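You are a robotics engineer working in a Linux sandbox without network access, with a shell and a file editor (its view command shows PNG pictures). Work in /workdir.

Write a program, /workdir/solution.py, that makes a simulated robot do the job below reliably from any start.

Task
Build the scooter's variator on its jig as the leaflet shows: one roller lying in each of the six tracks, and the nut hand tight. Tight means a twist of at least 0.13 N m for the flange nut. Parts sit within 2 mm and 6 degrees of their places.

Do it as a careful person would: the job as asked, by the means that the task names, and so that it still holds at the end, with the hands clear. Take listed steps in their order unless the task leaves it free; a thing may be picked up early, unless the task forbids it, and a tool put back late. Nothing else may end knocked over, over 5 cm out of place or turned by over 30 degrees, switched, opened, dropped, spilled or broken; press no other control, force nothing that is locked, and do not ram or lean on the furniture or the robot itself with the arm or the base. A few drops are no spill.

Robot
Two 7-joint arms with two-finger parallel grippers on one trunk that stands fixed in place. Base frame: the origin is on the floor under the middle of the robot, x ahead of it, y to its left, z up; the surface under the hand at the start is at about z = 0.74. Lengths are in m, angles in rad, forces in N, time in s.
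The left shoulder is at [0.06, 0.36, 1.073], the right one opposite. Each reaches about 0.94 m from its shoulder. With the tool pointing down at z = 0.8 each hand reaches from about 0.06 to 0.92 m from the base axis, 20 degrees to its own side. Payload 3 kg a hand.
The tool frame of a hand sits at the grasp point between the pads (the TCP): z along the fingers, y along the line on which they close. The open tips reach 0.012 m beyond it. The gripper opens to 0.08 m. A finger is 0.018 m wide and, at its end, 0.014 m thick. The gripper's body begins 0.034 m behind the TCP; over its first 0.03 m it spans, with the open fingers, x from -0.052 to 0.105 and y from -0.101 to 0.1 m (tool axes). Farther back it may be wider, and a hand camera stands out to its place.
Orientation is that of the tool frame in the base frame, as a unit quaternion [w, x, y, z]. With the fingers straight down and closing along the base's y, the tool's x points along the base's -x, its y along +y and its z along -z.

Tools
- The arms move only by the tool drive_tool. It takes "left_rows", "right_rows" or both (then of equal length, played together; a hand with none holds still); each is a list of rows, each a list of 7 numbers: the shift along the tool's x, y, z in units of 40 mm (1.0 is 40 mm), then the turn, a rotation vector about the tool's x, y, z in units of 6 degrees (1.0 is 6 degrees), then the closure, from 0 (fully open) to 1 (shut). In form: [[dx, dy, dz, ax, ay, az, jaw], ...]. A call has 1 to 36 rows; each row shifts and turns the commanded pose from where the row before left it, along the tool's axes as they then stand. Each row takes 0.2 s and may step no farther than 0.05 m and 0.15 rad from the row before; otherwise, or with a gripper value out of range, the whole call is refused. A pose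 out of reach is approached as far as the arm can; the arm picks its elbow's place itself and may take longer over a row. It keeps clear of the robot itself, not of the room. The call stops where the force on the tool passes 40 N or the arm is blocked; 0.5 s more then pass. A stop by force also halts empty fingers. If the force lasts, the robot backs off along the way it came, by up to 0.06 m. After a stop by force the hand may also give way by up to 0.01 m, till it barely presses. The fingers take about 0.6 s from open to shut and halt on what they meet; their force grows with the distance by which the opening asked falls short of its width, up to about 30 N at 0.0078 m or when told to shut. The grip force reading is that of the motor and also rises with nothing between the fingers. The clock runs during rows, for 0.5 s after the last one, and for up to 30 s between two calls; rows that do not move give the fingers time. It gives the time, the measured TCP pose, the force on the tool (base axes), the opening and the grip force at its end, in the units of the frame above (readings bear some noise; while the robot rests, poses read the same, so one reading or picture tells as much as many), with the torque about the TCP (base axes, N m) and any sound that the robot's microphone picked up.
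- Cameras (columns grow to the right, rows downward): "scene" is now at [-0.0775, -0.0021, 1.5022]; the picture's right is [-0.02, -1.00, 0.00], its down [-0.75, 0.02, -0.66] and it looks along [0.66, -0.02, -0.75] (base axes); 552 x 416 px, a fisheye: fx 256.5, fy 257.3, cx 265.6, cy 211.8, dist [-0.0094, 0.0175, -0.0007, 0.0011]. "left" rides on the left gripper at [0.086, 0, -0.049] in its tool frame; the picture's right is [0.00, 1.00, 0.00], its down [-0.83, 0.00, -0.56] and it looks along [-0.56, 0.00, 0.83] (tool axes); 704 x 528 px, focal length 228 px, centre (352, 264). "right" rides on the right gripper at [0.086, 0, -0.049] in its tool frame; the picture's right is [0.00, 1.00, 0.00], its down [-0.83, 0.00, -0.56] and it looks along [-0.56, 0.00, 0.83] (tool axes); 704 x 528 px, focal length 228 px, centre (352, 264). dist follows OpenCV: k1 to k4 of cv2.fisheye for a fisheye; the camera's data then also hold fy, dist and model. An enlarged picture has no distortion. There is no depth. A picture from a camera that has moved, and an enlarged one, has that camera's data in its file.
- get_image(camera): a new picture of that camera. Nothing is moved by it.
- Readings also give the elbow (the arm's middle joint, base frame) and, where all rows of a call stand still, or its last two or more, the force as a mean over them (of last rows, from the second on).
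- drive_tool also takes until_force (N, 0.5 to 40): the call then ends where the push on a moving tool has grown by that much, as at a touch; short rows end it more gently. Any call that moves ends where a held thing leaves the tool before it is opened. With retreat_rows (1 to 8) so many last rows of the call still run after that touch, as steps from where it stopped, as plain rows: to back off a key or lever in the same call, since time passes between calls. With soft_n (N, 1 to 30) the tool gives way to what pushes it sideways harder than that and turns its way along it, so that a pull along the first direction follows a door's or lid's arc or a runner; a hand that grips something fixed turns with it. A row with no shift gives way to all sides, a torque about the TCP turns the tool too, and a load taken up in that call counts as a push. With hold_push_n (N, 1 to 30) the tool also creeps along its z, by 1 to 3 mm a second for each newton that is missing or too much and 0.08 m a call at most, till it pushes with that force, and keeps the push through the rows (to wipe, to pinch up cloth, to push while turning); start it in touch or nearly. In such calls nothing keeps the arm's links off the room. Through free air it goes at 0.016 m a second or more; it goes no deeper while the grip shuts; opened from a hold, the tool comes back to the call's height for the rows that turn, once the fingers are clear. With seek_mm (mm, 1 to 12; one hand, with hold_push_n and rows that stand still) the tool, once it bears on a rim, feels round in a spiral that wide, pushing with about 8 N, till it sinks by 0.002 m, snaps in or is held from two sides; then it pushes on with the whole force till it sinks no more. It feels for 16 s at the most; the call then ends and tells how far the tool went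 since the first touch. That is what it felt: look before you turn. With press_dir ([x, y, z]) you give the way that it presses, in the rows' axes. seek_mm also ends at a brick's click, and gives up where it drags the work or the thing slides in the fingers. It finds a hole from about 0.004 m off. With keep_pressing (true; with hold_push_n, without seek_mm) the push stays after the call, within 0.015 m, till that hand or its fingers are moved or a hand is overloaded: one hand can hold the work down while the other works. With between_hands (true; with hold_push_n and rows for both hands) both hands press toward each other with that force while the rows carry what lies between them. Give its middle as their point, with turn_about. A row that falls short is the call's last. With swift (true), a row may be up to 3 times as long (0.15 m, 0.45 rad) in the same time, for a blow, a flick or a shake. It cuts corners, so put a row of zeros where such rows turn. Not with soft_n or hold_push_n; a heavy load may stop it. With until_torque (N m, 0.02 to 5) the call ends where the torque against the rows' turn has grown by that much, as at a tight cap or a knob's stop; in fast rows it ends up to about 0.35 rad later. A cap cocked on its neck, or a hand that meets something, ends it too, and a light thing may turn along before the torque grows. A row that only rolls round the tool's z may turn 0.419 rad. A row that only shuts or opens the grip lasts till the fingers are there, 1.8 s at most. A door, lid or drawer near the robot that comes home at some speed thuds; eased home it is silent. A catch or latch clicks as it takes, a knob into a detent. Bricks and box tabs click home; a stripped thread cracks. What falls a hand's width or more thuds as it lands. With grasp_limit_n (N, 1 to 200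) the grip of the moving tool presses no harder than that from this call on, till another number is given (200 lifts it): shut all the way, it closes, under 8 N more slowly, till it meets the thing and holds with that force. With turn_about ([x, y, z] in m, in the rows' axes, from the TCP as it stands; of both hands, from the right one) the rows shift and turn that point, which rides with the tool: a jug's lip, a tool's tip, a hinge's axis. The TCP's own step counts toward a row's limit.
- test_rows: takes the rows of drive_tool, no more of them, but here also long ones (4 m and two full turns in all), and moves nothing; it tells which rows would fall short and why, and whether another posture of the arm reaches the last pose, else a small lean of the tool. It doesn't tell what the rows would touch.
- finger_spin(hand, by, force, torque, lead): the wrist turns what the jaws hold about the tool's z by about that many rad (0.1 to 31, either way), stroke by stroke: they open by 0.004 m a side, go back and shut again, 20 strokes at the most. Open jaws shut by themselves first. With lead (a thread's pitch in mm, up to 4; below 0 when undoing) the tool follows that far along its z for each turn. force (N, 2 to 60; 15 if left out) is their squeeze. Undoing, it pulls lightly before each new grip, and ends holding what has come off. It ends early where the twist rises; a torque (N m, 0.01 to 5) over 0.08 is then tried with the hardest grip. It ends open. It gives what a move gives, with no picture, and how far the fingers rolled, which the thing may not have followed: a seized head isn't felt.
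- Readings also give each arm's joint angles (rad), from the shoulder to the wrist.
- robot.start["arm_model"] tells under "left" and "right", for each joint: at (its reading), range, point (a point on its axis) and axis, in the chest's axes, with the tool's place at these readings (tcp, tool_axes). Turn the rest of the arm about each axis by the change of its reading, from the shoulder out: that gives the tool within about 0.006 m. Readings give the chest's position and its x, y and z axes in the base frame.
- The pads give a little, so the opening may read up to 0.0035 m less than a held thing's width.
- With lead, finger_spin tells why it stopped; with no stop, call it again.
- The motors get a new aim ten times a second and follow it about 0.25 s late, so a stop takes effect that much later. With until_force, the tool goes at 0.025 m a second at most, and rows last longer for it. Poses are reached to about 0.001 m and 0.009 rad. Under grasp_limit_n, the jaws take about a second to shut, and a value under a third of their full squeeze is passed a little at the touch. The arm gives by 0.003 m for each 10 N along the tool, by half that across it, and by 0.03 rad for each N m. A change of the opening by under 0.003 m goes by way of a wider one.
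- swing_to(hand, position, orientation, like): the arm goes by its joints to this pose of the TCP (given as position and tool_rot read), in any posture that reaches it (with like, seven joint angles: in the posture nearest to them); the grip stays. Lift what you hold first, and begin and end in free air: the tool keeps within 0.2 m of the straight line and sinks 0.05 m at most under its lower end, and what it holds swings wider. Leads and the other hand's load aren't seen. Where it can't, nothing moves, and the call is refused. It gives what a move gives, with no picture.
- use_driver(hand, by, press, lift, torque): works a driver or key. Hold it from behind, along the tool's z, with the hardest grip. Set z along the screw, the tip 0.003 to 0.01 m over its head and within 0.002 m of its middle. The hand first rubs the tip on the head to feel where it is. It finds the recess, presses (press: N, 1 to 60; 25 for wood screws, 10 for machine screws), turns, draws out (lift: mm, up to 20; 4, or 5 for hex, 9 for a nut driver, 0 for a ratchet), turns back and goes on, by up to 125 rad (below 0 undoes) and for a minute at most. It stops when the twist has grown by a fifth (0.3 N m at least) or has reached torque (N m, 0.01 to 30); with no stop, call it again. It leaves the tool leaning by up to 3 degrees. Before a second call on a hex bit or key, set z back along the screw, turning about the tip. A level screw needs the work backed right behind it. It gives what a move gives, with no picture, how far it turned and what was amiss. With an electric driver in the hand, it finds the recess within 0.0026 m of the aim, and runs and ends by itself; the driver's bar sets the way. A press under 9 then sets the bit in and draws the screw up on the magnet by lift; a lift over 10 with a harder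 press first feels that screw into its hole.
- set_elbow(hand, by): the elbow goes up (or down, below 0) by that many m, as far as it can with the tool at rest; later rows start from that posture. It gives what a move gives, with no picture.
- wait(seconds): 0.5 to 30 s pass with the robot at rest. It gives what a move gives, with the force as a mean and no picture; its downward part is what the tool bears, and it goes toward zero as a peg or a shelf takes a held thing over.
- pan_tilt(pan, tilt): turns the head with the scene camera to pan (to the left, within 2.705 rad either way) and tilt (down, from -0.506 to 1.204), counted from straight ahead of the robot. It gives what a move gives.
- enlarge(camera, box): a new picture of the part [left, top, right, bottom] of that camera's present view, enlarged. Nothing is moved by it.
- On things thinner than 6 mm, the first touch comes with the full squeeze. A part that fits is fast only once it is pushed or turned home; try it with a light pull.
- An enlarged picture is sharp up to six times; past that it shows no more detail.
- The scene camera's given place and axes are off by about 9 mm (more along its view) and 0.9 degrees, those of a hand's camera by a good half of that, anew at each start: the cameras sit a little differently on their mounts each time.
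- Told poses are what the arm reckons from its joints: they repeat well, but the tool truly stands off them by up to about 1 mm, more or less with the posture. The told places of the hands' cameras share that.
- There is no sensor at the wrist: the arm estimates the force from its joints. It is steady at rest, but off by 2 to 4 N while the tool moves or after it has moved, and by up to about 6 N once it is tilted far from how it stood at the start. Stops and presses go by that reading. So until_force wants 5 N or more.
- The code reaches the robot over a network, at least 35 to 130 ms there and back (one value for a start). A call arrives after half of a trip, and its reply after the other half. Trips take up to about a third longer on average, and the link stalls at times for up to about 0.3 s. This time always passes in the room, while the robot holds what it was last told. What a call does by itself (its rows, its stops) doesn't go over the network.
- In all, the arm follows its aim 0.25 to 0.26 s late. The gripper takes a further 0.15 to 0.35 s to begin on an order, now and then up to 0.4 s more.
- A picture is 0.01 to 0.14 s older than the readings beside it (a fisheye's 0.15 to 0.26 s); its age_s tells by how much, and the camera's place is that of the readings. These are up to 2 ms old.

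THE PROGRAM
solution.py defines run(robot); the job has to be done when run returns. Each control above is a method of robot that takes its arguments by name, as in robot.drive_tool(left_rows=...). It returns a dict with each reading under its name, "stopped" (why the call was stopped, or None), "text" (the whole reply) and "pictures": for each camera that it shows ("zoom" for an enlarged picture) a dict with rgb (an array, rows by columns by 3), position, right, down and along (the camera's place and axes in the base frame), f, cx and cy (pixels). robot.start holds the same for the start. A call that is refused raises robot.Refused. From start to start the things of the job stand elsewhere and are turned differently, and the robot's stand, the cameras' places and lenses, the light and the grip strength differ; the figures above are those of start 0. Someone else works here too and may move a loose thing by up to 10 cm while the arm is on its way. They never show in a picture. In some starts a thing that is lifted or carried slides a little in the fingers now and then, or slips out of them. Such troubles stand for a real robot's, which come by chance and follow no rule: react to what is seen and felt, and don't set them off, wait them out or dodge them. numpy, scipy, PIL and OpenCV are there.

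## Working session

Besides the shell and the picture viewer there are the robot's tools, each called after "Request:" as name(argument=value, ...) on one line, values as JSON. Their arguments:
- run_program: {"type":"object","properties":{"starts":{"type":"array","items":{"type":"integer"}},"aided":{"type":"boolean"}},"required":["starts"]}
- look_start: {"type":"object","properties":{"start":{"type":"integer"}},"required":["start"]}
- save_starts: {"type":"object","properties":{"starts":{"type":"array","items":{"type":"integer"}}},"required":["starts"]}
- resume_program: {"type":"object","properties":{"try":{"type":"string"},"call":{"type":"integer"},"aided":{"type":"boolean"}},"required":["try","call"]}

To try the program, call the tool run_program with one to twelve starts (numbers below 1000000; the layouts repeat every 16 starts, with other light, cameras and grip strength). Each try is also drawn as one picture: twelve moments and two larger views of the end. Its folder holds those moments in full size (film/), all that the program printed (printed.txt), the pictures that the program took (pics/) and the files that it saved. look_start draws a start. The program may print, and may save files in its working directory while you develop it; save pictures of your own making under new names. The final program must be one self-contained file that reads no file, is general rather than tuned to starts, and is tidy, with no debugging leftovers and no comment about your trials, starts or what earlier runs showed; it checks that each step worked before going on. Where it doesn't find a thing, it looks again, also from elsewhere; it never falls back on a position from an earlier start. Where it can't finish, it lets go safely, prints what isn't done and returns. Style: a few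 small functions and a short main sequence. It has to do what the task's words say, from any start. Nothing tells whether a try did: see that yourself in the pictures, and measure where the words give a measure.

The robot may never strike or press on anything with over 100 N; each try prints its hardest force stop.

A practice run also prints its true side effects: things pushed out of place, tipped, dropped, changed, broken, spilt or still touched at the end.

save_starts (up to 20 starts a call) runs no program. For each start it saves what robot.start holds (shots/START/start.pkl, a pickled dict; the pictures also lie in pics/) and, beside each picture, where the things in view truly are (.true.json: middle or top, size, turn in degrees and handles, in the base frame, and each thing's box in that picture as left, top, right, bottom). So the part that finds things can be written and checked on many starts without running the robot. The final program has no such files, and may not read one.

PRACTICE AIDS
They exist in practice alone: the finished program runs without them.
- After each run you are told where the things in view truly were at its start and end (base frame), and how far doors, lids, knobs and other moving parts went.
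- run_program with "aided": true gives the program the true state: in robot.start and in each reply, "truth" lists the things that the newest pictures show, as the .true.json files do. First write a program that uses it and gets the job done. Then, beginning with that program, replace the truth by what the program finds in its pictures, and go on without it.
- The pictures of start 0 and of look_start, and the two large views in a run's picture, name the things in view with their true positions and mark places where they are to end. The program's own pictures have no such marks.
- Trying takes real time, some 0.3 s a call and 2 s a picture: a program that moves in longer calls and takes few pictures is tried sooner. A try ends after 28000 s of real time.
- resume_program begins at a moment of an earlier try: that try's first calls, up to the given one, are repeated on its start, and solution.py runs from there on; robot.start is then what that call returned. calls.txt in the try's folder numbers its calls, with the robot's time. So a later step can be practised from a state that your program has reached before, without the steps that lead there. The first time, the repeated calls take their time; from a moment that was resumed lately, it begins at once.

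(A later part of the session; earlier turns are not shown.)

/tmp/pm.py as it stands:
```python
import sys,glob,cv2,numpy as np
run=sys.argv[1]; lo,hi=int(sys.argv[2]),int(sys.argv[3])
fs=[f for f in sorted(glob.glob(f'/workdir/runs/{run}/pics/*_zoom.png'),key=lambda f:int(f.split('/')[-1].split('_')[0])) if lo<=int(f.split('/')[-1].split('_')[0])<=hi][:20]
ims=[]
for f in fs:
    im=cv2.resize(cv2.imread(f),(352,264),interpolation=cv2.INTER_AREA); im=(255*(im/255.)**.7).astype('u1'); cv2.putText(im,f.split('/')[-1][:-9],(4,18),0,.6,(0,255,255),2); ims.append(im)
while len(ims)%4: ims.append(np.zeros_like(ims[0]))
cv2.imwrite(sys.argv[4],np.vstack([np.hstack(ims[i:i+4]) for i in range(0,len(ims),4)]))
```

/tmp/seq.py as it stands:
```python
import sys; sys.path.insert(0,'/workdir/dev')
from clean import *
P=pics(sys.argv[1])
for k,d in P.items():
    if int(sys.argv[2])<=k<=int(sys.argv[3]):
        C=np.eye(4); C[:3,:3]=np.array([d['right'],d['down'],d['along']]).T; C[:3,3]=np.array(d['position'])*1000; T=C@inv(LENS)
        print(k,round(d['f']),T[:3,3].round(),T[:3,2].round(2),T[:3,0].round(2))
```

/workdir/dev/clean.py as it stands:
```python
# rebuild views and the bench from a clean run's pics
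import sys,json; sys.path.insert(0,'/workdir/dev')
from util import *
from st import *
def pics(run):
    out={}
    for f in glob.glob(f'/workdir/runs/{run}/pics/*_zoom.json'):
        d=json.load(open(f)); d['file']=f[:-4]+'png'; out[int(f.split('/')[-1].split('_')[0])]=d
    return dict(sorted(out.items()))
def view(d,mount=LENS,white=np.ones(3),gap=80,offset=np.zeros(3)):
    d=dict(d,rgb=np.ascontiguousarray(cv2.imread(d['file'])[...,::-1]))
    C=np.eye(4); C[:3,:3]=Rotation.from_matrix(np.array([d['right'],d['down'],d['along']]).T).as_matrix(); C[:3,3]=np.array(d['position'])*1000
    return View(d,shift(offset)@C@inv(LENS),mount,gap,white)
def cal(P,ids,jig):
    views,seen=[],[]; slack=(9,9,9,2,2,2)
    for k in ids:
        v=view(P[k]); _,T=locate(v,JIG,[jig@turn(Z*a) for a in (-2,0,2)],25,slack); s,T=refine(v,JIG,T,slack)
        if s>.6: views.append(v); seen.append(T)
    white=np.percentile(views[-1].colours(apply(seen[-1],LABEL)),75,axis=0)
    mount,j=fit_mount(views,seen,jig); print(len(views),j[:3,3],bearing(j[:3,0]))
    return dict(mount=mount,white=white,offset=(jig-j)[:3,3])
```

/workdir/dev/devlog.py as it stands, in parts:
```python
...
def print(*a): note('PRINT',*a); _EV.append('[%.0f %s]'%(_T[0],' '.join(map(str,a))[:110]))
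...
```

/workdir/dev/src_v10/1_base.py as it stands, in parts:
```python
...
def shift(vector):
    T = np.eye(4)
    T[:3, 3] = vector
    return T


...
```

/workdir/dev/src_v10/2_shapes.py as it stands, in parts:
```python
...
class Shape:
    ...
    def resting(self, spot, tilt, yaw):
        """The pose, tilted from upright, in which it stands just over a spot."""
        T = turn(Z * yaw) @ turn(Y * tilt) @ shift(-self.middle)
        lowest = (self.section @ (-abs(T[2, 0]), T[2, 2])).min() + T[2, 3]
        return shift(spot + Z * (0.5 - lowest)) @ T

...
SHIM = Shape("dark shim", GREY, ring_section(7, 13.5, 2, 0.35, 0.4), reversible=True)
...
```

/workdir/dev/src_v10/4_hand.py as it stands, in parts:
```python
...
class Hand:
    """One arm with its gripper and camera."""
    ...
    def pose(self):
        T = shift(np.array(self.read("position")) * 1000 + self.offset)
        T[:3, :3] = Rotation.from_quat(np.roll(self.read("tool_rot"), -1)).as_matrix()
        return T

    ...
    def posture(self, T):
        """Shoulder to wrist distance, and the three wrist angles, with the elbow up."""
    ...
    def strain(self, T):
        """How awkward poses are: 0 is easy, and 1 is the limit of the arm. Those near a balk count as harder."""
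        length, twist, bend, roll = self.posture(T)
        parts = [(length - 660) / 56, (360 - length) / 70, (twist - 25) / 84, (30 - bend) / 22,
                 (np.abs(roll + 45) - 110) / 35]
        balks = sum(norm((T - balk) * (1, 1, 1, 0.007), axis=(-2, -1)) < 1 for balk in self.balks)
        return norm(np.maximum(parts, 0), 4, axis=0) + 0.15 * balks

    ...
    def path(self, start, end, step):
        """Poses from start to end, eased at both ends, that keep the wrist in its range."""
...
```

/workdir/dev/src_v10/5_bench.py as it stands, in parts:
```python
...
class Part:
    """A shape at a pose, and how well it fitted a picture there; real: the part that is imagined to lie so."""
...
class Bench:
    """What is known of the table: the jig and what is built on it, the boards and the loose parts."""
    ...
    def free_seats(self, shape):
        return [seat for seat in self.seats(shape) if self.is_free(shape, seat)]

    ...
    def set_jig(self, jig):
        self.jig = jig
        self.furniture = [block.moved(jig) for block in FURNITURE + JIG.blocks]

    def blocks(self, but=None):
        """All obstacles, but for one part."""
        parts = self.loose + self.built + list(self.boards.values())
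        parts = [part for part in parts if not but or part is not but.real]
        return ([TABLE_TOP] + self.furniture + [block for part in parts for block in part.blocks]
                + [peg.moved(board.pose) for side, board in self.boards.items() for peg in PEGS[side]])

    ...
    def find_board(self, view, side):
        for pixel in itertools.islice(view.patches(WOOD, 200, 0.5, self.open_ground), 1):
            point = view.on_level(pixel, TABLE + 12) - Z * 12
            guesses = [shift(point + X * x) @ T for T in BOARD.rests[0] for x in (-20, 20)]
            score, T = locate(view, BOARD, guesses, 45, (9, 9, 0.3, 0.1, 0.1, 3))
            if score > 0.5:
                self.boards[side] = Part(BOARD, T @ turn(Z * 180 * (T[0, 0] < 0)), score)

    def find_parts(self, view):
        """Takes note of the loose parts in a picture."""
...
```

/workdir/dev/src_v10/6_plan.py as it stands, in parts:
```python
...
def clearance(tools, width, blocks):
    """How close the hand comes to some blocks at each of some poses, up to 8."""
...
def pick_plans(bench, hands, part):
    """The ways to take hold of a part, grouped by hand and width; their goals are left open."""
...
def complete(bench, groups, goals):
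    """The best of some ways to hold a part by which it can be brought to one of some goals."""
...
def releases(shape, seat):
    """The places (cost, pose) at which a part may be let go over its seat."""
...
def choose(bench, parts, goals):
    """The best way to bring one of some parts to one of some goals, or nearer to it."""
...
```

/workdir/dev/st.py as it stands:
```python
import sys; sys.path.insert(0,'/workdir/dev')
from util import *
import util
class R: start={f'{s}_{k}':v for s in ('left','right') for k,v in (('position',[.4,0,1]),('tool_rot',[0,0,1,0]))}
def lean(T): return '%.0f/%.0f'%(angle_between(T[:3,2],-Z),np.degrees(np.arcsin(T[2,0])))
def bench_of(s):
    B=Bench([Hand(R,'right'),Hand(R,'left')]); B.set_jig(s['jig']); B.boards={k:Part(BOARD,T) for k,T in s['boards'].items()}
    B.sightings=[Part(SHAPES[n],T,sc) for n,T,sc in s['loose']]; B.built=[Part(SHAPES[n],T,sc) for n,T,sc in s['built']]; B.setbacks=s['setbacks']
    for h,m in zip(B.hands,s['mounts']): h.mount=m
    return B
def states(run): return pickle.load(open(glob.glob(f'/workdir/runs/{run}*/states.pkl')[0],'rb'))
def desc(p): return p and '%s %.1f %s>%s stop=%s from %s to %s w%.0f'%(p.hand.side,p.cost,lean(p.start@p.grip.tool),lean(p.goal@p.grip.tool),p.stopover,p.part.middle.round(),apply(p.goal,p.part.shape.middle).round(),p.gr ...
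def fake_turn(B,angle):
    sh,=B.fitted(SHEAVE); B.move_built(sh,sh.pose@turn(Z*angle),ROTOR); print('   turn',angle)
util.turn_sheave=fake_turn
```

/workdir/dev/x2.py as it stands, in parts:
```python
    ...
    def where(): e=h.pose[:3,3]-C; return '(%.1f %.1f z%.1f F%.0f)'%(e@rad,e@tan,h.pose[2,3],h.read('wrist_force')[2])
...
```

```bash
cd /workdir; cat src/5_bench.py
```

```text
# ----------------------------------------------------------------- the bench

TABLE_TOP = box(0, 2000, -2000, 2000, TABLE)
# In the jig's frame: its white label, the room that the work takes, and what stands behind it.
LABEL = strokes([rectangle(-68, -60, 47, 14.2)], 1)[0]
WORK = np.vstack([circle(47, 36), circle(47, 78), circle(8, 108)])
FURNITURE = [box(37, 450, -585, -215, 62), box(37, 60, -585, -223, 72), box(37, 55, -415, -335, 94),
             box(175, 450, -220, 240, 260), box(50, 450, 200, 390, 35), box(68, 450, 440, 700, 45)]
# The pegs and rails on the right and the left board, and how high parts lie on their pegs.
PEGS = {-1: [box(x - 5, x + 5, y - 9, y + 9, 17) for x in (0, 60) for y in (-80, 0, 80)]
        + [Block(19, 3, frame=shift((-60, y, 0))) for y in (-80, 0, 80)],
        1: [Block(26, 7, frame=shift((-60, y, 0))) for y in (-95, -30, 35, 100)]
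        + [Block(26, 10, frame=shift((38, y, 0))) for y in (-65, 70)]}
STANDS = {SHIM: 10, WASHER: 10, PLATE: 11.5}

# The leaflet's steps, with the number of parts.
ORDER = {SHIM: 1, SLEEVE: 1, SHEAVE: 1, ROLLER: 6, PLATE: 1, BUSH: 3, WASHER: 1, NUT: 1}
# Heights over the table at which the parts on the shaft sit (the nut before it is turned), and are let go.
SEATS = {SHIM: 47, SLEEVE: 49, SHEAVE: 49.2, PLATE: 76.4, WASHER: 89.2, NUT: 99}
RELEASES = {SHIM: 72, SLEEVE: 56, SHEAVE: 52, PLATE: 78, WASHER: 95, NUT: 98}
SHAFT_TIP, NUT_SEAT = 104.5, 92
# The seats on the sheave. A roller's x points outward and its y up.
ON_SHEAVE = {ROLLER: [turn(Z * a) @ shift((21.4, 0, 17.8)) @ turn(X * 90) @ shift(-ROLLER.middle) for a in TRACKS],
             BUSH: [shift(pin + Z * 24.8) for pin in PINS]}
ROTOR = (SHEAVE, ROLLER, PLATE, BUSH)  # what turns as one on the shaft
SHEAVE_YAW = 62  # a pin toward the label, once the nut has dragged it round a little


class Part:
    """A shape at a pose, and how well it fitted a picture there; real: the part that is imagined to lie so."""

    def __init__(self, shape, pose, score=1.0, real=None):
        self.shape, self.pose, self.score, self.real = shape, pose, score, real or self
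        self.middle, self.corners = apply(pose, shape.middle), apply(pose, shape.corners)
        self.blocks = [block.moved(pose) for block in shape.blocks]
        self.hull = self.middle + 1.15 * (apply(pose, shape.points) - self.middle)

    def overlaps(self, other):
        return norm((self.middle - other.middle)[:2]) < max(self.shape.radius, other.shape.radius) + 3


def on_its_side(T):
    """A lying part's pose, rolled so that its y is level, as the jaws will roll it."""
    roll = -np.degrees(np.arctan2(T[2, 1], -T[2, 0]))
    return T @ turn(Z * roll) if abs(T[2, 2]) < 0.5 else T


class Bench:
    """What is known of the table: the jig and what is built on it, the boards and the loose parts."""

    def __init__(self, hands):
        self.hands, self.jig, self.furniture = hands, None, []
        self.boards, self.sightings, self.built = {}, [], []
        self.last_place = np.zeros(3)
        self.setbacks, self.mishaps, self.chance = 0, 0, np.random.default_rng(0)  # in this step, and in all

    def whim(self, count):
        """Random costs that grow with each setback, so that what failed isn't tried the same way again."""
        return self.chance.random(count) * min(self.setbacks, 4)

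    def fitted(self, shape):
        return [part for part in self.built if part.shape is shape]

    def move_built(self, part, T, riders=()):
        """Corrects the pose of a built part, and moves the parts of some other shapes with it."""
        change = T @ inv(part.pose)
        self.built = [Part(other.shape, change @ other.pose) if other is part or other.shape in riders else other
                      for other in self.built]

    def centre(self):
        """Takes the sleeve and the sheave to sit true on the shaft. The fingers have so little room
        at the tracks that the errors of a picture would seem to leave none."""
        for shape, riders in ((SLEEVE, ()), (SHEAVE, ON_SHEAVE)):
            part, = self.fitted(shape)
            self.move_built(part, self.on_shaft(SEATS[shape], bearing(part.pose[:3, 0])), riders)

    @staticmethod
    def settled(shape, T):
        """A part that was let go just over the table, as it will come to rest."""
        spot = apply(T, shape.middle) * (1, 1, 0) + Z * (TABLE - 0.5)
        tilt = 90 * round(angle_between(T[:3, 2], Z) / 90)
        return Part(shape, shape.resting(spot, tilt, bearing(T[:3, 2 if tilt == 90 else 0])), 0.99)

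    def missing(self, shape):
        """How many parts of a shape are still to be built in."""
        return ORDER[shape] - len(self.fitted(shape))

    def on_shaft(self, height, yaw):
        return shift(apply(self.jig, Z * height)) @ turn(Z * yaw)

    def on_work(self, points):
        return norm((points - self.jig[:3, 3])[..., :2], axis=-1) < 43

    def is_free(self, shape, seat):
        return not any(Part(shape, seat).overlaps(part) for part in self.fitted(shape))

    def seats(self, shape):
        """The poses in which the parts of a shape are to sit."""
        if shape in ON_SHEAVE:
            return [self.fitted(SHEAVE)[0].pose @ seat for seat in ON_SHEAVE[shape]]
        if shape is PLATE:
            return [self.on_shaft(SEATS[shape], bearing(self.fitted(SHEAVE)[0].pose[:3, 0]))]
        return [self.on_shaft(SEATS[shape], bearing(self.jig[:3, 0]) + SHEAVE_YAW)]

    def free_seats(self, shape):
        return [seat for seat in self.seats(shape) if self.is_free(shape, seat)]

    def screened(self, view, shape):
        """A view of the work, set up to leave out what its other parts hide of a shape."""
        view.screens = self.furniture[len(FURNITURE) + 1:] + [
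            block for part in self.built if part.shape is not shape for block in part.blocks]
        return view

    @property
    def loose(self):
        """The loose parts: the best sightings, one for each place and no more of a shape than there are."""
        parts = []
        for part in sorted(self.sightings, key=lambda part: -part.score):
            if (sum(other.shape is part.shape for other in parts) < self.missing(part.shape)
                    and not any(part.overlaps(other) for other in parts)):
                parts.append(part)
        return parts

    def set_jig(self, jig):
        self.jig = jig
        self.furniture = [block.moved(jig) for block in FURNITURE + JIG.blocks]

    def blocks(self, but=None):
        """All obstacles, but for one part."""
        parts = self.loose + self.built + list(self.boards.values())
        parts = [part for part in parts if not but or part is not but.real]
        return ([TABLE_TOP] + self.furniture + [block for part in parts for block in part.blocks]
                + [peg.moved(board.pose) for side, board in self.boards.items() for peg in PEGS[side]])

    def hides(self, part, eye):
        """Whether much of a part is behind something, as seen from a point."""
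        sight = np.linspace(part.corners, eye, 80)[6:]
        return np.any([block.distance(sight).min(axis=0) < 1 for block in self.blocks(part)], axis=0).mean() > 0.2

    def from_edge(self, points):
        """How far points lie in from the table's near edge."""
        return apply(inv(self.jig), points)[..., 0] + 230

    def open_ground(self, points):
        """Which points lie over the table's top, clear of the furniture and of the jig's bright spots."""
        x, y, _ = np.moveaxis(apply(inv(self.jig), points), -1, 0)
        leeway = X * 18 * bool(self.mishaps)  # what has fallen may lie right against the furniture
        clear = [block.distance(points - leeway) > 0 for block in self.furniture[:len(FURNITURE)]]
        return np.all(clear + [np.abs(x + 22) < 208, np.abs(y) < 610,
                               np.hypot(np.abs(x) - 63, np.abs(y) - 78) > 9,
                               (np.abs(x + 63) > 9) | (np.abs(y) > 53)], axis=0)

    @property
    def slabs(self):
        return [board.blocks[0] for board in self.boards.values()] + [JIG.blocks[0].moved(self.jig)]

    def overhang(self, point, lift):
        """How far a point lies beside the board or the jig's base that is this high; for the table, within any."""
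        gaps = [slab.distance(point * (1, 1, 0) + Z * (TABLE + 6)) for slab in self.slabs if lift in (0, slab.top)]
        return min(gaps, default=np.inf) if lift else 4 - min(gaps)

    def fit_rest(self, view, pixel, shape, reach, rests, sag, tilt):
        """The best fit near a pixel of a shape in one of some poses, on whichever floor.

        sag, tilt: by how much its height and its lean may differ from theirs."""
        floors = {(0, 0), (JIG.blocks[0].top, 0), (BOARD.height, 0), (BOARD.height, STANDS.get(shape, 0))}
        lying, height = abs(rests[0][2, 2]) < 0.5, apply(rests[0], shape.middle)[2]
        model, tilt = LYING_SLEEVE if lying and shape is SLEEVE else shape, 5 if lying else tilt
        slack, fits = (5, 5, sag, tilt, tilt, 10), [(0.0, np.eye(4))]
        for lift, stand in floors:
            point = view.on_level(pixel, TABLE + lift + stand + height) - Z * height
            if self.overhang(point, lift) < 6:
                view.screens = [slab for slab in self.slabs if not lift and slab.distance(point + Z) < 25]
                score, T = locate(view, model, [shift(point) @ T for T in rests], reach, slack)
                if shape is SHEAVE and score > 0.42:  # a wide search finds its rim, but may miss how it is turned
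                    score, T = locate(view, shape, spun(T, 120, 6), 2, slack)
                middle = apply(T, shape.middle)
                if all(block.distance(middle) > 0 for block in self.furniture[:len(FURNITURE)]):
                    fits.append((score * (0.75 if self.overhang(middle, lift) > 2 * sag else 1), T))
        score, T = max(fits, key=lambda fit: fit[0])
        return Part(shape, on_its_side(T), score)

    def recognise(self, view, pixel, shapes, reach):
        """The parts of some shapes, at rest in any way, that best fit the picture near a pixel."""
        sag = 6 if shapes[0].period == 120 else 0.7
        fits = {shape: [self.fit_rest(view, pixel, shape, reach, rests, sag, sag) for rests in shape.rests]
                for shape in shapes}
        if self.mishaps and max(part.score for shape in shapes for part in fits[shape]) < 0.5:
            for shape in shapes:  # what has fallen may lean on something
                for rests in shape.leanings:
                    part = self.fit_rest(view, pixel, shape, reach, rests, max(sag, 2), 10)
                    fits[shape].append(Part(shape, part.pose, 0.85 * part.score))
        return [max(parts, key=lambda part: part.score) for parts in fits.values()]

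    def find_board(self, view, side):
        for pixel in itertools.islice(view.patches(WOOD, 200, 0.5, self.open_ground), 1):
            point = view.on_level(pixel, TABLE + 12) - Z * 12
            guesses = [shift(point + X * x) @ T for T in BOARD.rests[0] for x in (-20, 20)]
            score, T = locate(view, BOARD, guesses, 45, (9, 9, 0.3, 0.1, 0.1, 3))
            if score > 0.5:
                self.boards[side] = Part(BOARD, T @ turn(Z * 180 * (T[0, 0] < 0)), score)

    def find_parts(self, view):
        """Takes note of the loose parts in a picture."""
        known = [apply(self.jig, WORK)] + [part.hull for part in self.loose if part.score > 0.7]
        for shapes in ([SHEAVE], [PLATE], [ROLLER], [BUSH, NUT, SLEEVE, SHIM, WASHER]):
            size, least, reach = (70, 0.3, 22) if shapes[0].period == 120 else (15, 0.15, 9)
            shapes = [shape for shape in shapes if self.missing(shape)]
            for pixel in view.patches(shapes[0].tint, size, least, self.open_ground, known) if shapes else ():
                parts = [part for part in self.recognise(view, pixel, shapes, reach)
                         if part.score > (0.3 if part.shape is ROLLER else 0.42)]
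                known += [part.hull for part in sorted(parts, key=lambda part: part.score)[-1:]]
                self.sightings += [part for part in parts if self.open_ground(part.middle * (1, 1, 0) + Z * 750)
                                   and view.shows(part.middle + circle(14, 0)).all()]

    def refit(self, view):
        """Corrects the poses of the plate and the sheave, which turn freely, by a picture of the work."""
        shapes = [shape for shape in (PLATE, SHEAVE) if self.fitted(shape)][:1 + bool(self.missing(BUSH))]
        for shape, play, riders in zip(shapes, (28, 4), (ROTOR, ON_SHEAVE)):
            part, lead = self.fitted(shape)[0], self.fitted(shapes[0])[0]
            yaw = wrap(bearing(lead.pose[:3, 0]) - bearing(part.pose[:3, 0]), 120)
            guesses = [part.pose @ turn(Z * (yaw + a)) for a in range(-play, play + 1, 4)]
            score, T = locate(self.screened(view, shape), shape, guesses, 1, (0.5, 0.5, 0.3, 0.3, 0.3, 3))
            if score > 0.45:
                self.move_built(part, T, riders)

    def check_seat(self, view, shape, seat):
        """Takes note of the part that sits in a seat, or is caught above it."""
        lifts = np.arange(0, TABLE + SHAFT_TIP + 2 - seat[2, 3], 2.5)
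        guesses = [raised(T, lift) for T in spun(seat, shape.period, 6) for lift in lifts]
        score, T = locate(self.screened(view, shape), shape, guesses, 1, (0.5, 0.5, 1.5, 2, 2, 5), keep=5)
        off = apply(T, shape.middle) - apply(seat, shape.middle)
        if score > 0.45 and norm(off[:2]) < 2.5:
            seated = off[2] < {BUSH: 3.7, WASHER: 3, NUT: 3}.get(shape, 2)
            (self.built if seated else self.sightings).append(Part(shape, T))

    def check_track(self, view, seat):
        """Takes note of whether a roller lies in a track, if the track is in sight."""
        back = apply(seat, lattice((-3, 0, 3), [7.7], (3, 5, 8, 10)))
        seen = self.screened(view, ROLLER).sees(back)
        if seen.mean() < 0.5:
            return
        self.built = [part for part in self.built if part.shape is not ROLLER or not part.overlaps(Part(ROLLER, seat))]
        if view.tinted(view.colours(back[seen]), BLUE).mean() > 0.4:
            middle = seat @ shift(ROLLER.middle)
            guesses = [raised(middle, lift) @ turn(way) @ shift(-ROLLER.middle)
                       for way, lift in ((Y * 0, 0), (Y * 90, 3.6), (Y * 45, 5), (Y * -45, 5), (X * 90, 6.5))]
            fits = [locate(view, ROLLER, [T], 2, (1, 1, 1, 4, 4, 4)) for T in guesses]
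            if fits[0][0] > max(0.3, *(score for score, _ in fits[1:])):
                self.built.append(Part(ROLLER, seat))

    def find_stray(self, view, shape):
        """Takes note of a small part that lies on the work, out of its place."""
        top = TABLE + (78.5 if self.fitted(PLATE) else 66)
        known, fits = [part.hull for part in self.fitted(shape)], []
        for pixel in view.patches(shape.tint, 15, 0.3, self.on_work, known, top + 7):
            spot = view.on_level(pixel, top + 7) - Z * 7
            guesses = [shape.resting(spot, tilt, yaw) for tilt in (0, 30, 60, 90, 180) for yaw in range(0, 360, 20)]
            fits.append(locate(self.screened(view, shape), shape, guesses, 8, (3, 3, 2, 15, 15, 15), keep=6))
        fits = [fit for fit in fits if norm((apply(fit[1], shape.middle) - self.jig[:3, 3])[:2]) > 12]
        score, T = max(fits, key=lambda fit: fit[0], default=(0.0, None))
        if score > (0.3 if shape is ROLLER else 0.6):
            self.sightings.append(Part(shape, T, score))

    def forget(self, point, radius, axes=(1, 1, 0)):
        self.sightings = [part for part in self.sightings if norm((part.middle - point) * axes) > radius]
```

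```bash
cd /workdir; export OMP_NUM_THREADS=1; python /tmp/seq.py 050_start205 0 150 | head -80; grep -n "" runs/050_start205/calls.txt | sed -n '1,5p'; python /tmp/seq.py 050_start201 0 2000 | tail -130 | head -70
```

```text
5 228 [ 601.  -99. 1050.] [ 0. -0. -1.] [-1. -0. -0.]
6 1158 [ 601.  -99. 1050.] [ 0. -0. -1.] [-1. -0. -0.]
9 605 [ 843. -109.  917.] [ 0.42  0.05 -0.91] [0.9  0.12 0.42]
11 488 [ 812. -141.  897.] [ 0.  0. -1.] [ 0.61 -0.79 -0.  ]
14 816 [ 771. -140.  956.] [-0.1  -0.24 -0.97] [-0.37 -0.89  0.26]
17 555 [ 808. -125.  900.] [-0.05  0.17 -0.98] [-0.3   0.94  0.17]
19 647 [802. -92. 881.] [ 0.33 -0.07 -0.94] [-0.92  0.21 -0.34]
22 691 [ 811. -124.  897.] [ 0. -0. -1.] [-0.95 -0.3  -0.  ]
24 345 [ 731. -331.  953.] [-0.  0. -1.] [-1.   -0.01  0.  ]
25 518 [ 731. -331.  953.] [-0.  0. -1.] [-1.   -0.01  0.  ]
26 925 [ 731. -331.  953.] [-0.  0. -1.] [-1.   -0.01  0.  ]
29 513 [ 732. -181.  954.] [ 0.  0. -1.] [-1. -0. -0.]
30 923 [ 732. -181.  954.] [ 0.  0. -1.] [-1. -0. -0.]
32 515 [ 731. -482.  954.] [ 0.  0. -1.] [-1. -0. -0.]
33 926 [ 731. -481.  954.] [ 0.  0. -1.] [-1. -0. -0.]
36 515 [ 732. -631.  954.] [ 0. -0. -1.] [-1. -0. -0.]
37 926 [ 732. -631.  954.] [ 0. -0. -1.] [-1. -0. -0.]
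43 573 [809. -83. 917.] [ 0.4  -0.14 -0.91] [ 0.85 -0.31  0.42]
45 425 [749. -33. 896.] [ 0. -0. -1.] [ 0.77  0.64 -0.  ]
48 917 [701. -18. 956.] [-0.04  0.25 -0.97] [-0.17  0.95  0.26]
51 538 [740. -29. 899.] [-0.09 -0.15 -0.99] [-0.5  -0.85  0.17]
53 718 [776. -92. 881.] [ 0.34 -0.   -0.94] [-0.94  0.   -0.34]
56 928 [739. -37. 896.] [-0. -0. -1.] [-0.86  0.5  -0.  ]
58 347 [730. 116. 959.] [ 0. -0. -1.] [-1. -0. -0.]
59 516 [730. 116. 958.] [ 0. -0. -1.] [-1. -0. -0.]
60 924 [730. 116. 958.] [ 0. -0. -1.] [-1. -0. -0.]
63 516 [731. -34. 958.] [ 0. -0. -1.] [-1. -0. -0.]
64 925 [731. -34. 958.] [ 0. -0. -1.] [-1. -0. -0.]
66 514 [731. 266. 959.] [ 0. -0. -1.] [-1. -0. -0.]
67 922 [731. 266. 959.] [ 0. -0. -1.] [-1. -0. -0.]
70 514 [731. 416. 959.] [ 0. -0. -1.] [-1. -0. -0.]
71 922 [731. 416. 959.] [ 0. -0. -1.] [-1. -0. -0.]
73 1210 [729. 264. 835.] [ 0.01  0.01 -1.  ] [-0.96  0.26 -0.  ]
81 1364 [725. -35. 777.] [ 0.  0. -1.] [-0.71  0.71 -0.  ]
90 1114 [717. -20. 815.] [ 0.17 -0.3  -0.94] [ 0.47 -0.82  0.34]
92 1070 [697.  13. 819.] [ 0.19 -0.37 -0.91] [ 0.4  -0.81  0.42]
102 647 [712. -13. 972.] [-0.17 -0.   -0.98] [-0.98 -0.01  0.17]
103 940 [712. -13. 973.] [-0.17 -0.   -0.98] [-0.98 -0.01  0.17]
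109 1109 [726. -36. 813.] [ 0.24 -0.25 -0.94] [ 0.65 -0.68  0.35]
112 1064 [710.   1. 819.] [ 0.18 -0.39 -0.9 ] [ 0.38 -0.82  0.43]
122 660 [704. -21. 973.] [-0.16 -0.   -0.99] [-0.99 -0.    0.16]
123 962 [704. -21. 973.] [-0.16 -0.   -0.99] [-0.99 -0.    0.16]
128 1118 [740. -52. 814.] [ 0.25 -0.24 -0.94] [ 0.67 -0.66  0.34]
130 1068 [725. -15. 819.] [ 0.17 -0.39 -0.91] [ 0.36 -0.83  0.42]
143 656 [705. -26. 972.] [-0.17  0.   -0.99] [-0.99 -0.    0.17]
144 955 [705. -26. 972.] [-0.17  0.   -0.99] [-0.99 -0.    0.17]
149 1112 [ 810. -120.  893.] [ 0.  0. -1.] [-0.95 -0.3  -0.  ]
1:1 2.0 s drive_tool
2:2 3.1 s swing_to
3:3 6.1 s drive_tool
4:4 6.2 s enlarge
5:5 6.4 s enlarge
448 1364 [724. -40. 783.] [-0.  0. -1.] [-0.87 -0.5  -0.  ]
453 1365 [723. -40. 817.] [ 0.  0. -1.] [-0.87 -0.5  -0.  ]
459 1364 [724. -40. 782.] [-0.  0. -1.] [-0.87 -0.5  -0.  ]
464 1364 [724. -39. 817.] [-0.01 -0.   -1.  ] [-0.87 -0.5   0.01]
470 1364 [723. -40. 782.] [-0.  0. -1.] [-0.87 -0.5  -0.  ]
476 1364 [723. -40. 817.] [-0.    0.01 -1.  ] [-0.87 -0.5  -0.  ]
482 1365 [722. -40. 783.] [-0. -0. -1.] [-0.87 -0.5   0.  ]
487 1364 [723. -40. 817.] [ 0. -0. -1.] [-0.87 -0.5  -0.  ]
493 1365 [724. -40. 781.] [-0.    0.01 -1.  ] [-0.87 -0.5  -0.  ]
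499 1365 [723. -39. 817.] [ 0. -0. -1.] [-0.87 -0.5   0.  ]
505 1364 [723. -40. 782.] [-0.  0. -1.] [-0.87 -0.5  -0.  ]
512 606 [738. -54. 960.] [-0.18 -0.   -0.98] [-0.98 -0.    0.18]
513 894 [738. -54. 960.] [-0.18 -0.   -0.98] [-0.98 -0.    0.18]
515 1251 [783. -39. 888.] [ 0. -0. -1.] [-0.92 -0.4  -0.  ]
517 1364 [722. -40. 816.] [ 0.01  0.01 -1.  ] [-0.86 -0.5  -0.01]
523 1365 [723. -40. 781.] [-0. -0. -1.] [-0.86 -0.5   0.  ]
529 1365 [722. -41. 817.] [ 0.  0. -1.] [-0.87 -0.5  -0.  ]
535 1364 [723. -39. 783.] [ 0. -0. -1.] [-1.  0. -0.]
540 1365 [723. -38. 816.] [ 0.  0. -1.] [-1.  0. -0.]
546 1364 [722. -38. 783.] [-0.  0. -1.] [-1.  0.  0.]
551 1365 [722. -39. 817.] [-0.  0. -1.] [-1.  0.  0.]
558 1364 [709. -39. 782.] [ 0. -0. -1.] [-0.87 -0.49  0.  ]
563 1364 [707. -41. 817.] [ 0. -0. -1.] [-0.86 -0.5  -0.  ]
569 1365 [724. -39. 781.] [-0.    0.01 -1.  ] [-0.86 -0.5  -0.  ]
574 1365 [724. -39. 817.] [-0. -0. -1.] [-0.87 -0.5   0.  ]
580 1364 [723. -38. 782.] [ 0.  0. -1.] [-1.   -0.01 -0.  ]
585 1364 [722. -38. 817.] [-0.  0. -1.] [-1.  0.  0.]
592 1365 [724. -39. 782.] [ 0.  0. -1.] [-1.  0. -0.]
599 602 [738. -54. 960.] [-0.17  0.01 -0.99] [-0.99 -0.    0.17]
600 898 [738. -54. 960.] [-0.17  0.01 -0.99] [-0.99 -0.    0.17]
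604 1287 [773.  34. 893.] [-0.01 -0.   -1.  ] [-0.91  0.41  0.01]
608 1364 [716. -39. 813.] [ 0.01 -0.   -1.  ] [-1.   -0.   -0.01]
614 1365 [722. -40. 782.] [ 0.  0. -1.] [-0.87 -0.5  -0.  ]
620 1364 [721. -41. 816.] [ 0. -0. -1.] [-0.86 -0.5   0.  ]
626 1365 [723. -40. 783.] [ 0. -0. -1.] [-0.86 -0.5   0.  ]
631 1365 [723. -40. 817.] [ 0. -0. -1.] [-0.86 -0.5  -0.  ]
637 1365 [706. -41. 782.] [-0.  0. -1.] [-0.87 -0.5   0.  ]
642 1364 [707. -41. 817.] [-0.  0. -1.] [-0.87 -0.5  -0.  ]
648 1365 [721. -38. 783.] [-0.  0. -1.] [-1. -0.  0.]
654 1364 [724. -38. 817.] [-0.  0. -1.] [-1. -0.  0.]
660 1365 [723. -40. 783.] [-0.  0. -1.] [-0.87 -0.49  0.  ]
665 1365 [724. -40. 817.] [-0.  0. -1.] [-0.86 -0.5  -0.  ]
671 1365 [722. -56. 783.] [-0.  0. -1.] [-0.86 -0.5   0.  ]
676 1364 [724. -55. 817.] [ 0.  0. -1.] [-0.87 -0.49 -0.  ]
682 1364 [723. -54. 782.] [ 0.  0. -1.] [-0.87 -0.5  -0.  ]
690 585 [746. -64. 960.] [-0.17  0.   -0.99] [-0.99  0.    0.17]
691 878 [746. -64. 960.] [-0.17  0.   -0.99] [-0.99  0.    0.17]
693 1255 [782. -40. 888.] [-0.01 -0.   -1.  ] [-0.92 -0.4   0.01]
695 1365 [723. -54. 817.] [ 0.    0.01 -1.  ] [-0.87 -0.5  -0.01]
701 1365 [709. -54. 782.] [ 0.  0. -1.] [-0.86 -0.5  -0.  ]
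706 1365 [707. -56. 817.] [-0.  0. -1.] [-0.87 -0.5   0.  ]
712 1365 [718. -38. 782.] [ 0. -0. -1.] [-1. -0. -0.]
717 1365 [723. -38. 816.] [ 0. -0. -1.] [-1.  0. -0.]
724 1365 [711. -38. 782.] [-0.  0. -1.] [-0.87 -0.5  -0.  ]
729 1365 [708. -40. 817.] [ 0. -0. -1.] [-0.86 -0.5  -0.  ]
735 1365 [720. -38. 783.] [-0. -0. -1.] [-1. -0.  0.]
740 1364 [725. -38. 817.] [ 0.  0. -1.] [-1.  0. -0.]
746 1365 [726. -54. 782.] [ 0. -0. -1.] [-1. -0. -0.]
751 1364 [724. -53. 817.] [-0.  0. -1.] [-1.  0.  0.]
757 1364 [725. -39. 782.] [-0. -0. -1.] [-0.87 -0.49  0.  ]
763 1364 [721. -41. 817.] [ 0. -0. -1.] [-0.86 -0.5  -0.  ]
769 1365 [724. -40. 782.] [ 0. -0. -1.] [-0.86 -0.5  -0.  ]
776 603 [738. -54. 960.] [-0.17  0.   -0.98] [-0.98  0.    0.17]
777 897 [738. -54. 960.] [-0.17  0.   -0.98] [-0.98  0.    0.17]
781 1287 [774.  34. 894.] [ 0.  0. -1.] [-0.91  0.42  0.  ]
785 1365 [725. -40. 814.] [ 0.01  0.   -1.  ] [-0.87 -0.5  -0.01]
791 1365 [707. -40. 782.] [-0.01 -0.   -1.  ] [-0.87 -0.5   0.  ]
797 1365 [708. -40. 817.] [-0. -0. -1.] [-0.87 -0.5   0.  ]
803 1365 [722. -40. 783.] [ 0.  0. -1.] [-0.87 -0.5  -0.  ]
808 1365 [722. -41. 816.] [ 0.  0. -1.] [-0.87 -0.5  -0.  ]
```

```bash
cd /workdir; export OMP_NUM_THREADS=1; cat > /tmp/c205.py <<'E'
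import sys; sys.path.insert(0,'/workdir/dev')
from clean import *
P=pics('050_start205'); K=list(P)
jig=shift((865,-110,740)); c=cal(P,K[2:8],jig); cl=cal(P,[43,45,48,51,53,56],jig)
print(c['offset'],cl['offset'])
j=jig
B=Bench([Hand(R,'right'),Hand(R,'left')]); B.set_jig(shift(-c['offset'])@jig); B.hands[0].mount=c['mount']; B.hands[1].mount=cl['mount']
B.set_jig(jig)
B.find_board(view(P[58],**cl),1); B.find_parts(view(P[73],**cl)); print([(p.shape.name,p.middle,p.score) for p in B.loose], B.boards)
parts=[p for p in B.loose if p.shape is SHIM]
goals=[pl for seat in B.free_seats(SHIM) for pl in releases(SHIM,seat)]
print(desc(choose(B,parts,goals)))
for g in pick_plans(B,B.hands,parts[0]):
    print(g[0].hand.side,len(g),min(p.cost for p in g),desc(complete(B,[g],goals)))
E
python /tmp/c205.py;  python /tmp/seq.py 050_start201 330 450
```

```text
6 [ 865.67 -109.08  740.94] 0.06722038789269341
6 [ 865.08 -110.59  740.45] 0.054747773978646594
[-0.67 -0.92 -0.94] [-0.08  0.59 -0.45]
[('dark shim', array([729.91, 265.16, 763.28]), np.float64(0.7265855062550368))] {1: <util.Part object at 0x7f013b5b3380>}
left 22.2 0/-0>0/-0 stop=True from [730. 265. 763.] to [725. -35. 742.] w27
left 57 0.12731205685437952 None
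331 588 [790. -31. 897.] [ 0.2   0.05 -0.98] [0.95 0.23 0.21]
334 1364 [ 853. -155.  830.] [ 0.25  0.07 -0.97] [-0.93 -0.25 -0.26]
340 1365 [724. -36. 788.] [ 0.12 -0.13 -0.98] [-0.93 -0.35 -0.06]
345 1365 [719. -49. 823.] [ 0.    0.01 -1.  ] [-0.5  -0.87 -0.01]
352 1364 [849. -10. 854.] [ 0.37  0.05 -0.93] [0.92 0.13 0.37]
353 721 [849. -10. 854.] [ 0.37  0.05 -0.93] [0.92 0.13 0.37]
357 715 [848. -12. 853.] [ 0.37  0.05 -0.93] [0.92 0.13 0.37]
363 589 [790. -32. 898.] [ 0.2   0.05 -0.98] [0.95 0.23 0.21]
367 754 [804. 247. 831.] [-0.17 -0.59 -0.79] [-0.21 -0.76  0.61]
375 622 [864. -10. 869.] [ 0.61 -0.07 -0.79] [ 0.78 -0.1   0.62]
381 1285 [774.  33. 893.] [-0.  0. -1.] [-0.91  0.42  0.  ]
386 1308 [ 681. -405.  815.] [-0.48 -0.12 -0.87] [-0.84 -0.23  0.5 ]
393 1364 [834.   4. 853.] [ 0.49  0.07 -0.87] [0.86 0.12 0.5 ]
403 1256 [783. -40. 888.] [ 0.    0.01 -1.  ] [-0.92 -0.4  -0.  ]
405 1321 [ 751. -354.  817.] [-0.18 -0.68 -0.71] [-0.18 -0.69  0.7 ]
413 1364 [868. -45. 854.] [ 0.39  0.59 -0.71] [0.38 0.6  0.71]
421 1256 [783. -39. 888.] [ 0.  0. -1.] [-0.92 -0.39 -0.01]
426 1091 [693. -59. 839.] [ 0.19 -0.08 -0.98] [ 0.91 -0.37  0.2 ]
434 1364 [719. -45. 784.] [ 0.58  0.34 -0.74] [0.64 0.37 0.67]
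441 1365 [725. -41. 814.] [-0.01 -0.01 -1.  ] [-0.87 -0.49  0.01]
448 1364 [724. -40. 783.] [-0.  0. -1.] [-0.87 -0.5  -0.  ]
```

```bash
cd /workdir; export OMP_NUM_THREADS=1; cat >> /tmp/c205.py <<'E'
g=pick_plans(B,B.hands,parts[0])[0]
h=B.hands[1]
poses=(np.array([p for _,p in goals])[:,None]@SHIM.likenesses).reshape(-1,4,4); print(poses.shape)
tools=poses[:,None]@np.array([p.grip.tool for p in g])
st=h.strain(tools); cl_=clearance(tools.reshape(-1,4,4),27,B.blocks(parts[0])).reshape(st.shape)
print('min strain',st.min(),'with room',st[cl_>0.05].min())
i=np.unravel_index(np.where(cl_>0.05,st,9).argmin(),st.shape); print(lean(tools[i]),h.posture(tools[i]),cl_[i])
flat=Part(SHIM,SHIM.resting(np.array([725,-35,740.]),0,0)); B.sightings=[flat]
for g in pick_plans(B,B.hands,flat):
    print(g[0].hand.side,len(g),min(p.cost for p in g),desc(complete(B,[g],goals)),[ (round(p.cost,1),lean(p.start@p.grip.tool)) for p in g])
print(desc(choose(B,[flat],goals)))
E
python /tmp/c205.py; python /tmp/pm.py 050_start205 81 150 /tmp/m.png
```

```text
6 [ 865.67 -109.08  740.94] 0.06722038789269341
6 [ 865.08 -110.59  740.45] 0.054747773978646594
[-0.67 -0.92 -0.94] [-0.08  0.59 -0.45]
[('dark shim', array([729.91, 265.16, 763.28]), np.float64(0.7265855062550368))] {1: <util.Part object at 0x7f60109b3380>}
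left 22.2 0/-0>0/-0 stop=True from [730. 265. 763.] to [725. -35. 742.] w27
left 57 0.12731205685437952 None
(48, 4, 4)
min strain 1.3907000252239734 with room 1.3907000252239734
45/45 (np.float64(737.1641652133447), np.float64(4.74949328091525), np.float64(19.61646194240497), np.float64(-173.94638941651502)) 7.173864947183281
right 10 5.71965236756998 right 12.2 20/20>20/20 stop=False from [725. -35. 742.] to [ 865. -110.  813.] w27 [(np.float64(6.2), '0/-0'), (np.float64(5.9), '0/-0'), (np.float64(5.7), '0/-0'), (np.float64(5.9), '0/-0'), (np.float64(6.2), '0/-0'), (np.float64(9.3), '20/20'), (np.float64(11.3), '20/-20'), (np.float64(10.1), '30/30'), (np.float64(13.3), '30/-30'), (np.float64(11.2), '38/38')]
left 10 6.938126334021682 None [(np.float64(7.1), '0/-0'), (np.float64(7.0), '0/-0'), (np.float64(6.9), '0/-0'), (np.float64(7.3), '0/-0'), (np.float64(7.5), '0/-0'), (np.float64(9.4), '20/20'), (np.float64(11.3), '20/-20'), (np.float64(10.2), '30/30'), (np.float64(13.9), '30/-30'), (np.float64(11.3), '38/38')]
right 12.2 20/20>20/20 stop=False from [725. -35. 742.] to [ 865. -110.  813.] w27
```

View /tmp/m.png

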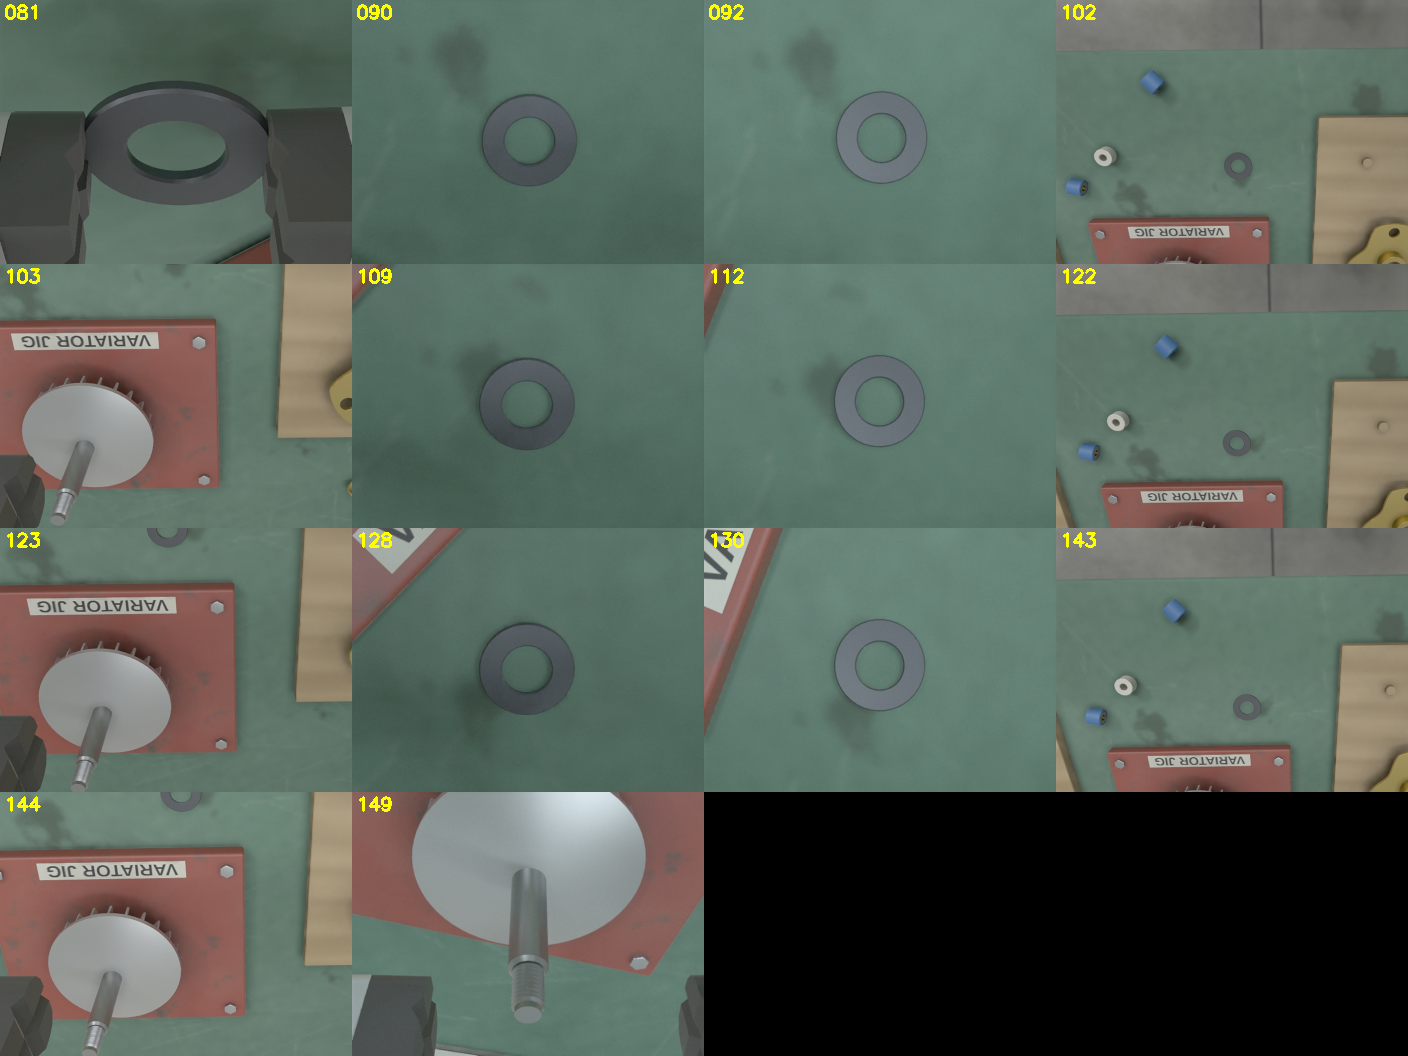

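```bash
cd /workdir; export OMP_NUM_THREADS=1; cat > /tmp/c205b.py <<'E'
import sys; sys.path.insert(0,'/workdir/dev')
from clean import *
P=pics('050_start205'); K=list(P)
jig=shift((865,-110,740)); c=cal(P,K[2:8],jig); c['offset']=c['offset']*(0,0,1); jig=shift((865.67,-109.08,740))
B=Bench([Hand(R,'right'),Hand(R,'left')]); B.hands[0].mount=c['mount']; B.set_jig(jig)
goals=[pl for seat in B.free_seats(SHIM) for pl in releases(SHIM,seat)]
for k in (90,92,109,112,128,130):
    B.sightings=[]; B.find_parts(view(P[k],**c)); p,=[p for p in B.loose if p.shape is SHIM]
    print(k,p.middle,p.pose[:3,2],p.score,desc(choose(B,[p],goals)),[(g[0].hand.side,len(g)) for g in pick_plans(B,B.hands,p)])
E
python /tmp/c205b.py; grep -n "def resting" -A12 src/2_shapes.py; grep -n "^TABLE" src/*.py; grep -n "^SHIM" -A3 src/2_shapes.py; grep -n "class Block" -A32 src/*.py
```

```text
6 [ 865.67 -109.08  740.94] 0.06722038789269341
90 [725.3  -34.18 740.72] [ 0. -0.  1.] 0.7695810636755295 None []
92 [725.29 -33.94 740.91] [-0. -0.  1.] 0.8887248402224924 right 13.6 20/20>20/20 stop=False from [725. -34. 741.] to [ 866. -109.  813.] w27 [('right', 10), ('left', 10)]
109 [737.47 -47.48 740.77] [ 0. -0.  1.] 0.7313512034989996 None []
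112 [738.02 -47.49 741.17] [-0. -0.  1.] 0.8898123337017944 right 13.0 20/20>20/20 stop=False from [738. -47. 741.] to [ 866. -109.  813.] w27 [('right', 10), ('left', 10)]
128 [751.16 -62.77 740.66] [ 0. -0.  1.] 0.7301860576295087 None []
130 [750.97 -62.76 740.66] [-0. -0.  1.] 0.8856340005040874 None []
92:    def resting(self, spot, tilt, yaw):
93-        """The pose, tilted from upright, in which it stands just over a spot."""
94-        T = turn(Z * yaw) @ turn(Y * tilt) @ shift(-self.middle)
95-        lowest = (self.section @ (-abs(T[2, 0]), T[2, 2])).min() + T[2, 3]
96-        return shift(spot + Z * (0.5 - lowest)) @ T
97-
98-    def contains(self, points):
99-        rows, columns = self.solid.shape
100-        r = np.minimum(np.hypot(points[..., 0], points[..., 1]) * 10 + 0.5, columns - 1)
101-        z = np.clip(points[..., 2] * 10 + 1.5, 0, rows - 1)
102-        return self.solid[z.astype(int), r.astype(int)]
103-
104-    def edges(self, eye):
src/1_base.py:20:TABLE = 740.0
src/5_bench.py:3:TABLE_TOP = box(0, 2000, -2000, 2000, TABLE)
141:SHIM = Shape("dark shim", GREY, ring_section(7, 13.5, 2, 0.35, 0.4), reversible=True)
142-WASHER = Shape("bright washer", GREY, ring_section(5.4, 11, 2.5, 0.4, 0.4), reversible=True)
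143-SLEEVE = Shape("steel sleeve", GREY, ring_section(6.7, 10, 28, 0.8, 0.42), reversible=True, topples=True)
144-LYING_SLEEVE = Shape("lying sleeve", GREY, SLEEVE.section, rings=[(10, 0.3), (10, 27.7)], grain=1)
src/2_shapes.py:25:class Block(NamedTuple):
src/2_shapes.py-26-    """An obstacle: an upright cylinder, tube or box on the floor of a frame."""
src/2_shapes.py-27-    top: float
src/2_shapes.py-28-    radius: float = 0.0
src/2_shapes.py-29-    bore: float = -np.inf
src/2_shapes.py-30-    half: tuple = (0.0, 0.0)
src/2_shapes.py-31-    frame: np.ndarray = np.eye(4)
src/2_shapes.py-32-
src/2_shapes.py-33-    def moved(self, T):
src/2_shapes.py-34-        return self._replace(frame=T @ self.frame)
src/2_shapes.py-35-
src/2_shapes.py-36-    @property
src/2_shapes.py-37-    def summit(self):
src/2_shapes.py-38-        x, y, z, foot = self.frame[2]
src/2_shapes.py-39-        return foot + max(z, 0) * self.top + np.hypot(x, y) * (self.radius + norm(self.half))
src/2_shapes.py-40-
src/2_shapes.py-41-    def distance(self, points):
src/2_shapes.py-42-        q = apply(inv(self.frame), points)
src/2_shapes.py-43-        x, y = np.abs(q[..., 0]) - self.half[0], np.abs(q[..., 1]) - self.half[1]
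src/2_shapes.py-44-        out = np.hypot(np.maximum(x, 0), np.maximum(y, 0)) + np.minimum(np.maximum(x, y), 0)
src/2_shapes.py-45-        return np.maximum(np.maximum(out - self.radius, self.bore - out), np.maximum(q[..., 2] - self.top, -q[..., 2]))
src/2_shapes.py-46-
src/2_shapes.py-47-
src/2_shapes.py-48-def box(x0, x1, y0, y1, top):
src/2_shapes.py-49-    return Block(top, half=((x1 - x0) / 2, (y1 - y0) / 2), frame=shift(((x0 + x1) / 2, (y0 + y1) / 2, 0)))
src/2_shapes.py-50-
src/2_shapes.py-51-
src/2_shapes.py-52-class Shape:
src/2_shapes.py-53-    """A turned body, given by its section (radius, height), and further edges on it.
src/2_shapes.py-54-
src/2_shapes.py-55-    rings: the section's corners that show as edges (all if left out);
src/2_shapes.py-56-    posts: upright cylinders (centre, radius, foot, top);
src/2_shapes.py-57-    grain: the size of the features that a search needs;
```

```bash
cd /workdir; export OMP_NUM_THREADS=1; python /tmp/seq.py 050_start201 0 60 | head -30; python /tmp/pm.py 050_start201 375 453 /tmp/m.png
```

```text
5 228 [ 601.  -99. 1051.] [ 0.  0. -1.] [-1. -0. -0.]
6 1137 [ 601.  -99. 1050.] [ 0.  0. -1.] [-1. -0. -0.]
10 604 [848. -10. 917.] [ 0.41  0.1  -0.91] [0.88 0.21 0.42]
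12 435 [783. -56. 897.] [-0.  0. -1.] [ 0.69 -0.72 -0.  ]
15 860 [742. -62. 956.] [-0.07 -0.25 -0.97] [-0.27 -0.93  0.26]
18 548 [780. -48. 900.] [-0.07  0.16 -0.98] [-0.39  0.9   0.18]
20 645 [805.   2. 880.] [ 0.34 -0.04 -0.94] [-0.93  0.11 -0.34]
23 836 [781. -44. 898.] [-0.  0. -1.] [-0.92 -0.4   0.  ]
25 347 [ 736. -229.  948.] [-0. -0. -1.] [-1.  0.  0.]
26 515 [ 737. -229.  948.] [-0. -0. -1.] [-1.  0.  0.]
27 930 [ 737. -229.  948.] [-0. -0. -1.] [-1.  0.  0.]
30 514 [736. -79. 948.] [-0. -0. -1.] [-1.  0.  0.]
31 930 [736. -79. 948.] [-0. -0. -1.] [-1.  0.  0.]
33 517 [ 736. -380.  948.] [-0. -0. -1.] [-1.  0.  0.]
34 932 [ 737. -380.  948.] [-0. -0. -1.] [-1.  0.  0.]
37 514 [ 738. -529.  948.] [-0. -0. -1.] [-1.  0.  0.]
38 928 [ 738. -529.  948.] [-0. -0. -1.] [-1. -0.  0.]
44 606 [844.  -5. 918.] [ 0.41 -0.11 -0.91] [ 0.88 -0.23  0.42]
46 433 [779.  43. 897.] [-0. -0. -1.] [ 0.7   0.71 -0.  ]
49 860 [739.  49. 956.] [-0.07  0.25 -0.97] [-0.26  0.93  0.26]
52 548 [776.  35. 899.] [-0.07 -0.16 -0.99] [-0.41 -0.89  0.17]
54 648 [801. -17. 881.] [ 0.34  0.04 -0.94] [-0.94 -0.09 -0.34]
57 833 [777.  30. 897.] [ 0. -0. -1.] [-0.91  0.41 -0.  ]
59 347 [734. 219. 954.] [-0.  0. -1.] [-1. -0.  0.]
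60 517 [734. 218. 954.] [-0.  0. -1.] [-1. -0.  0.]
```

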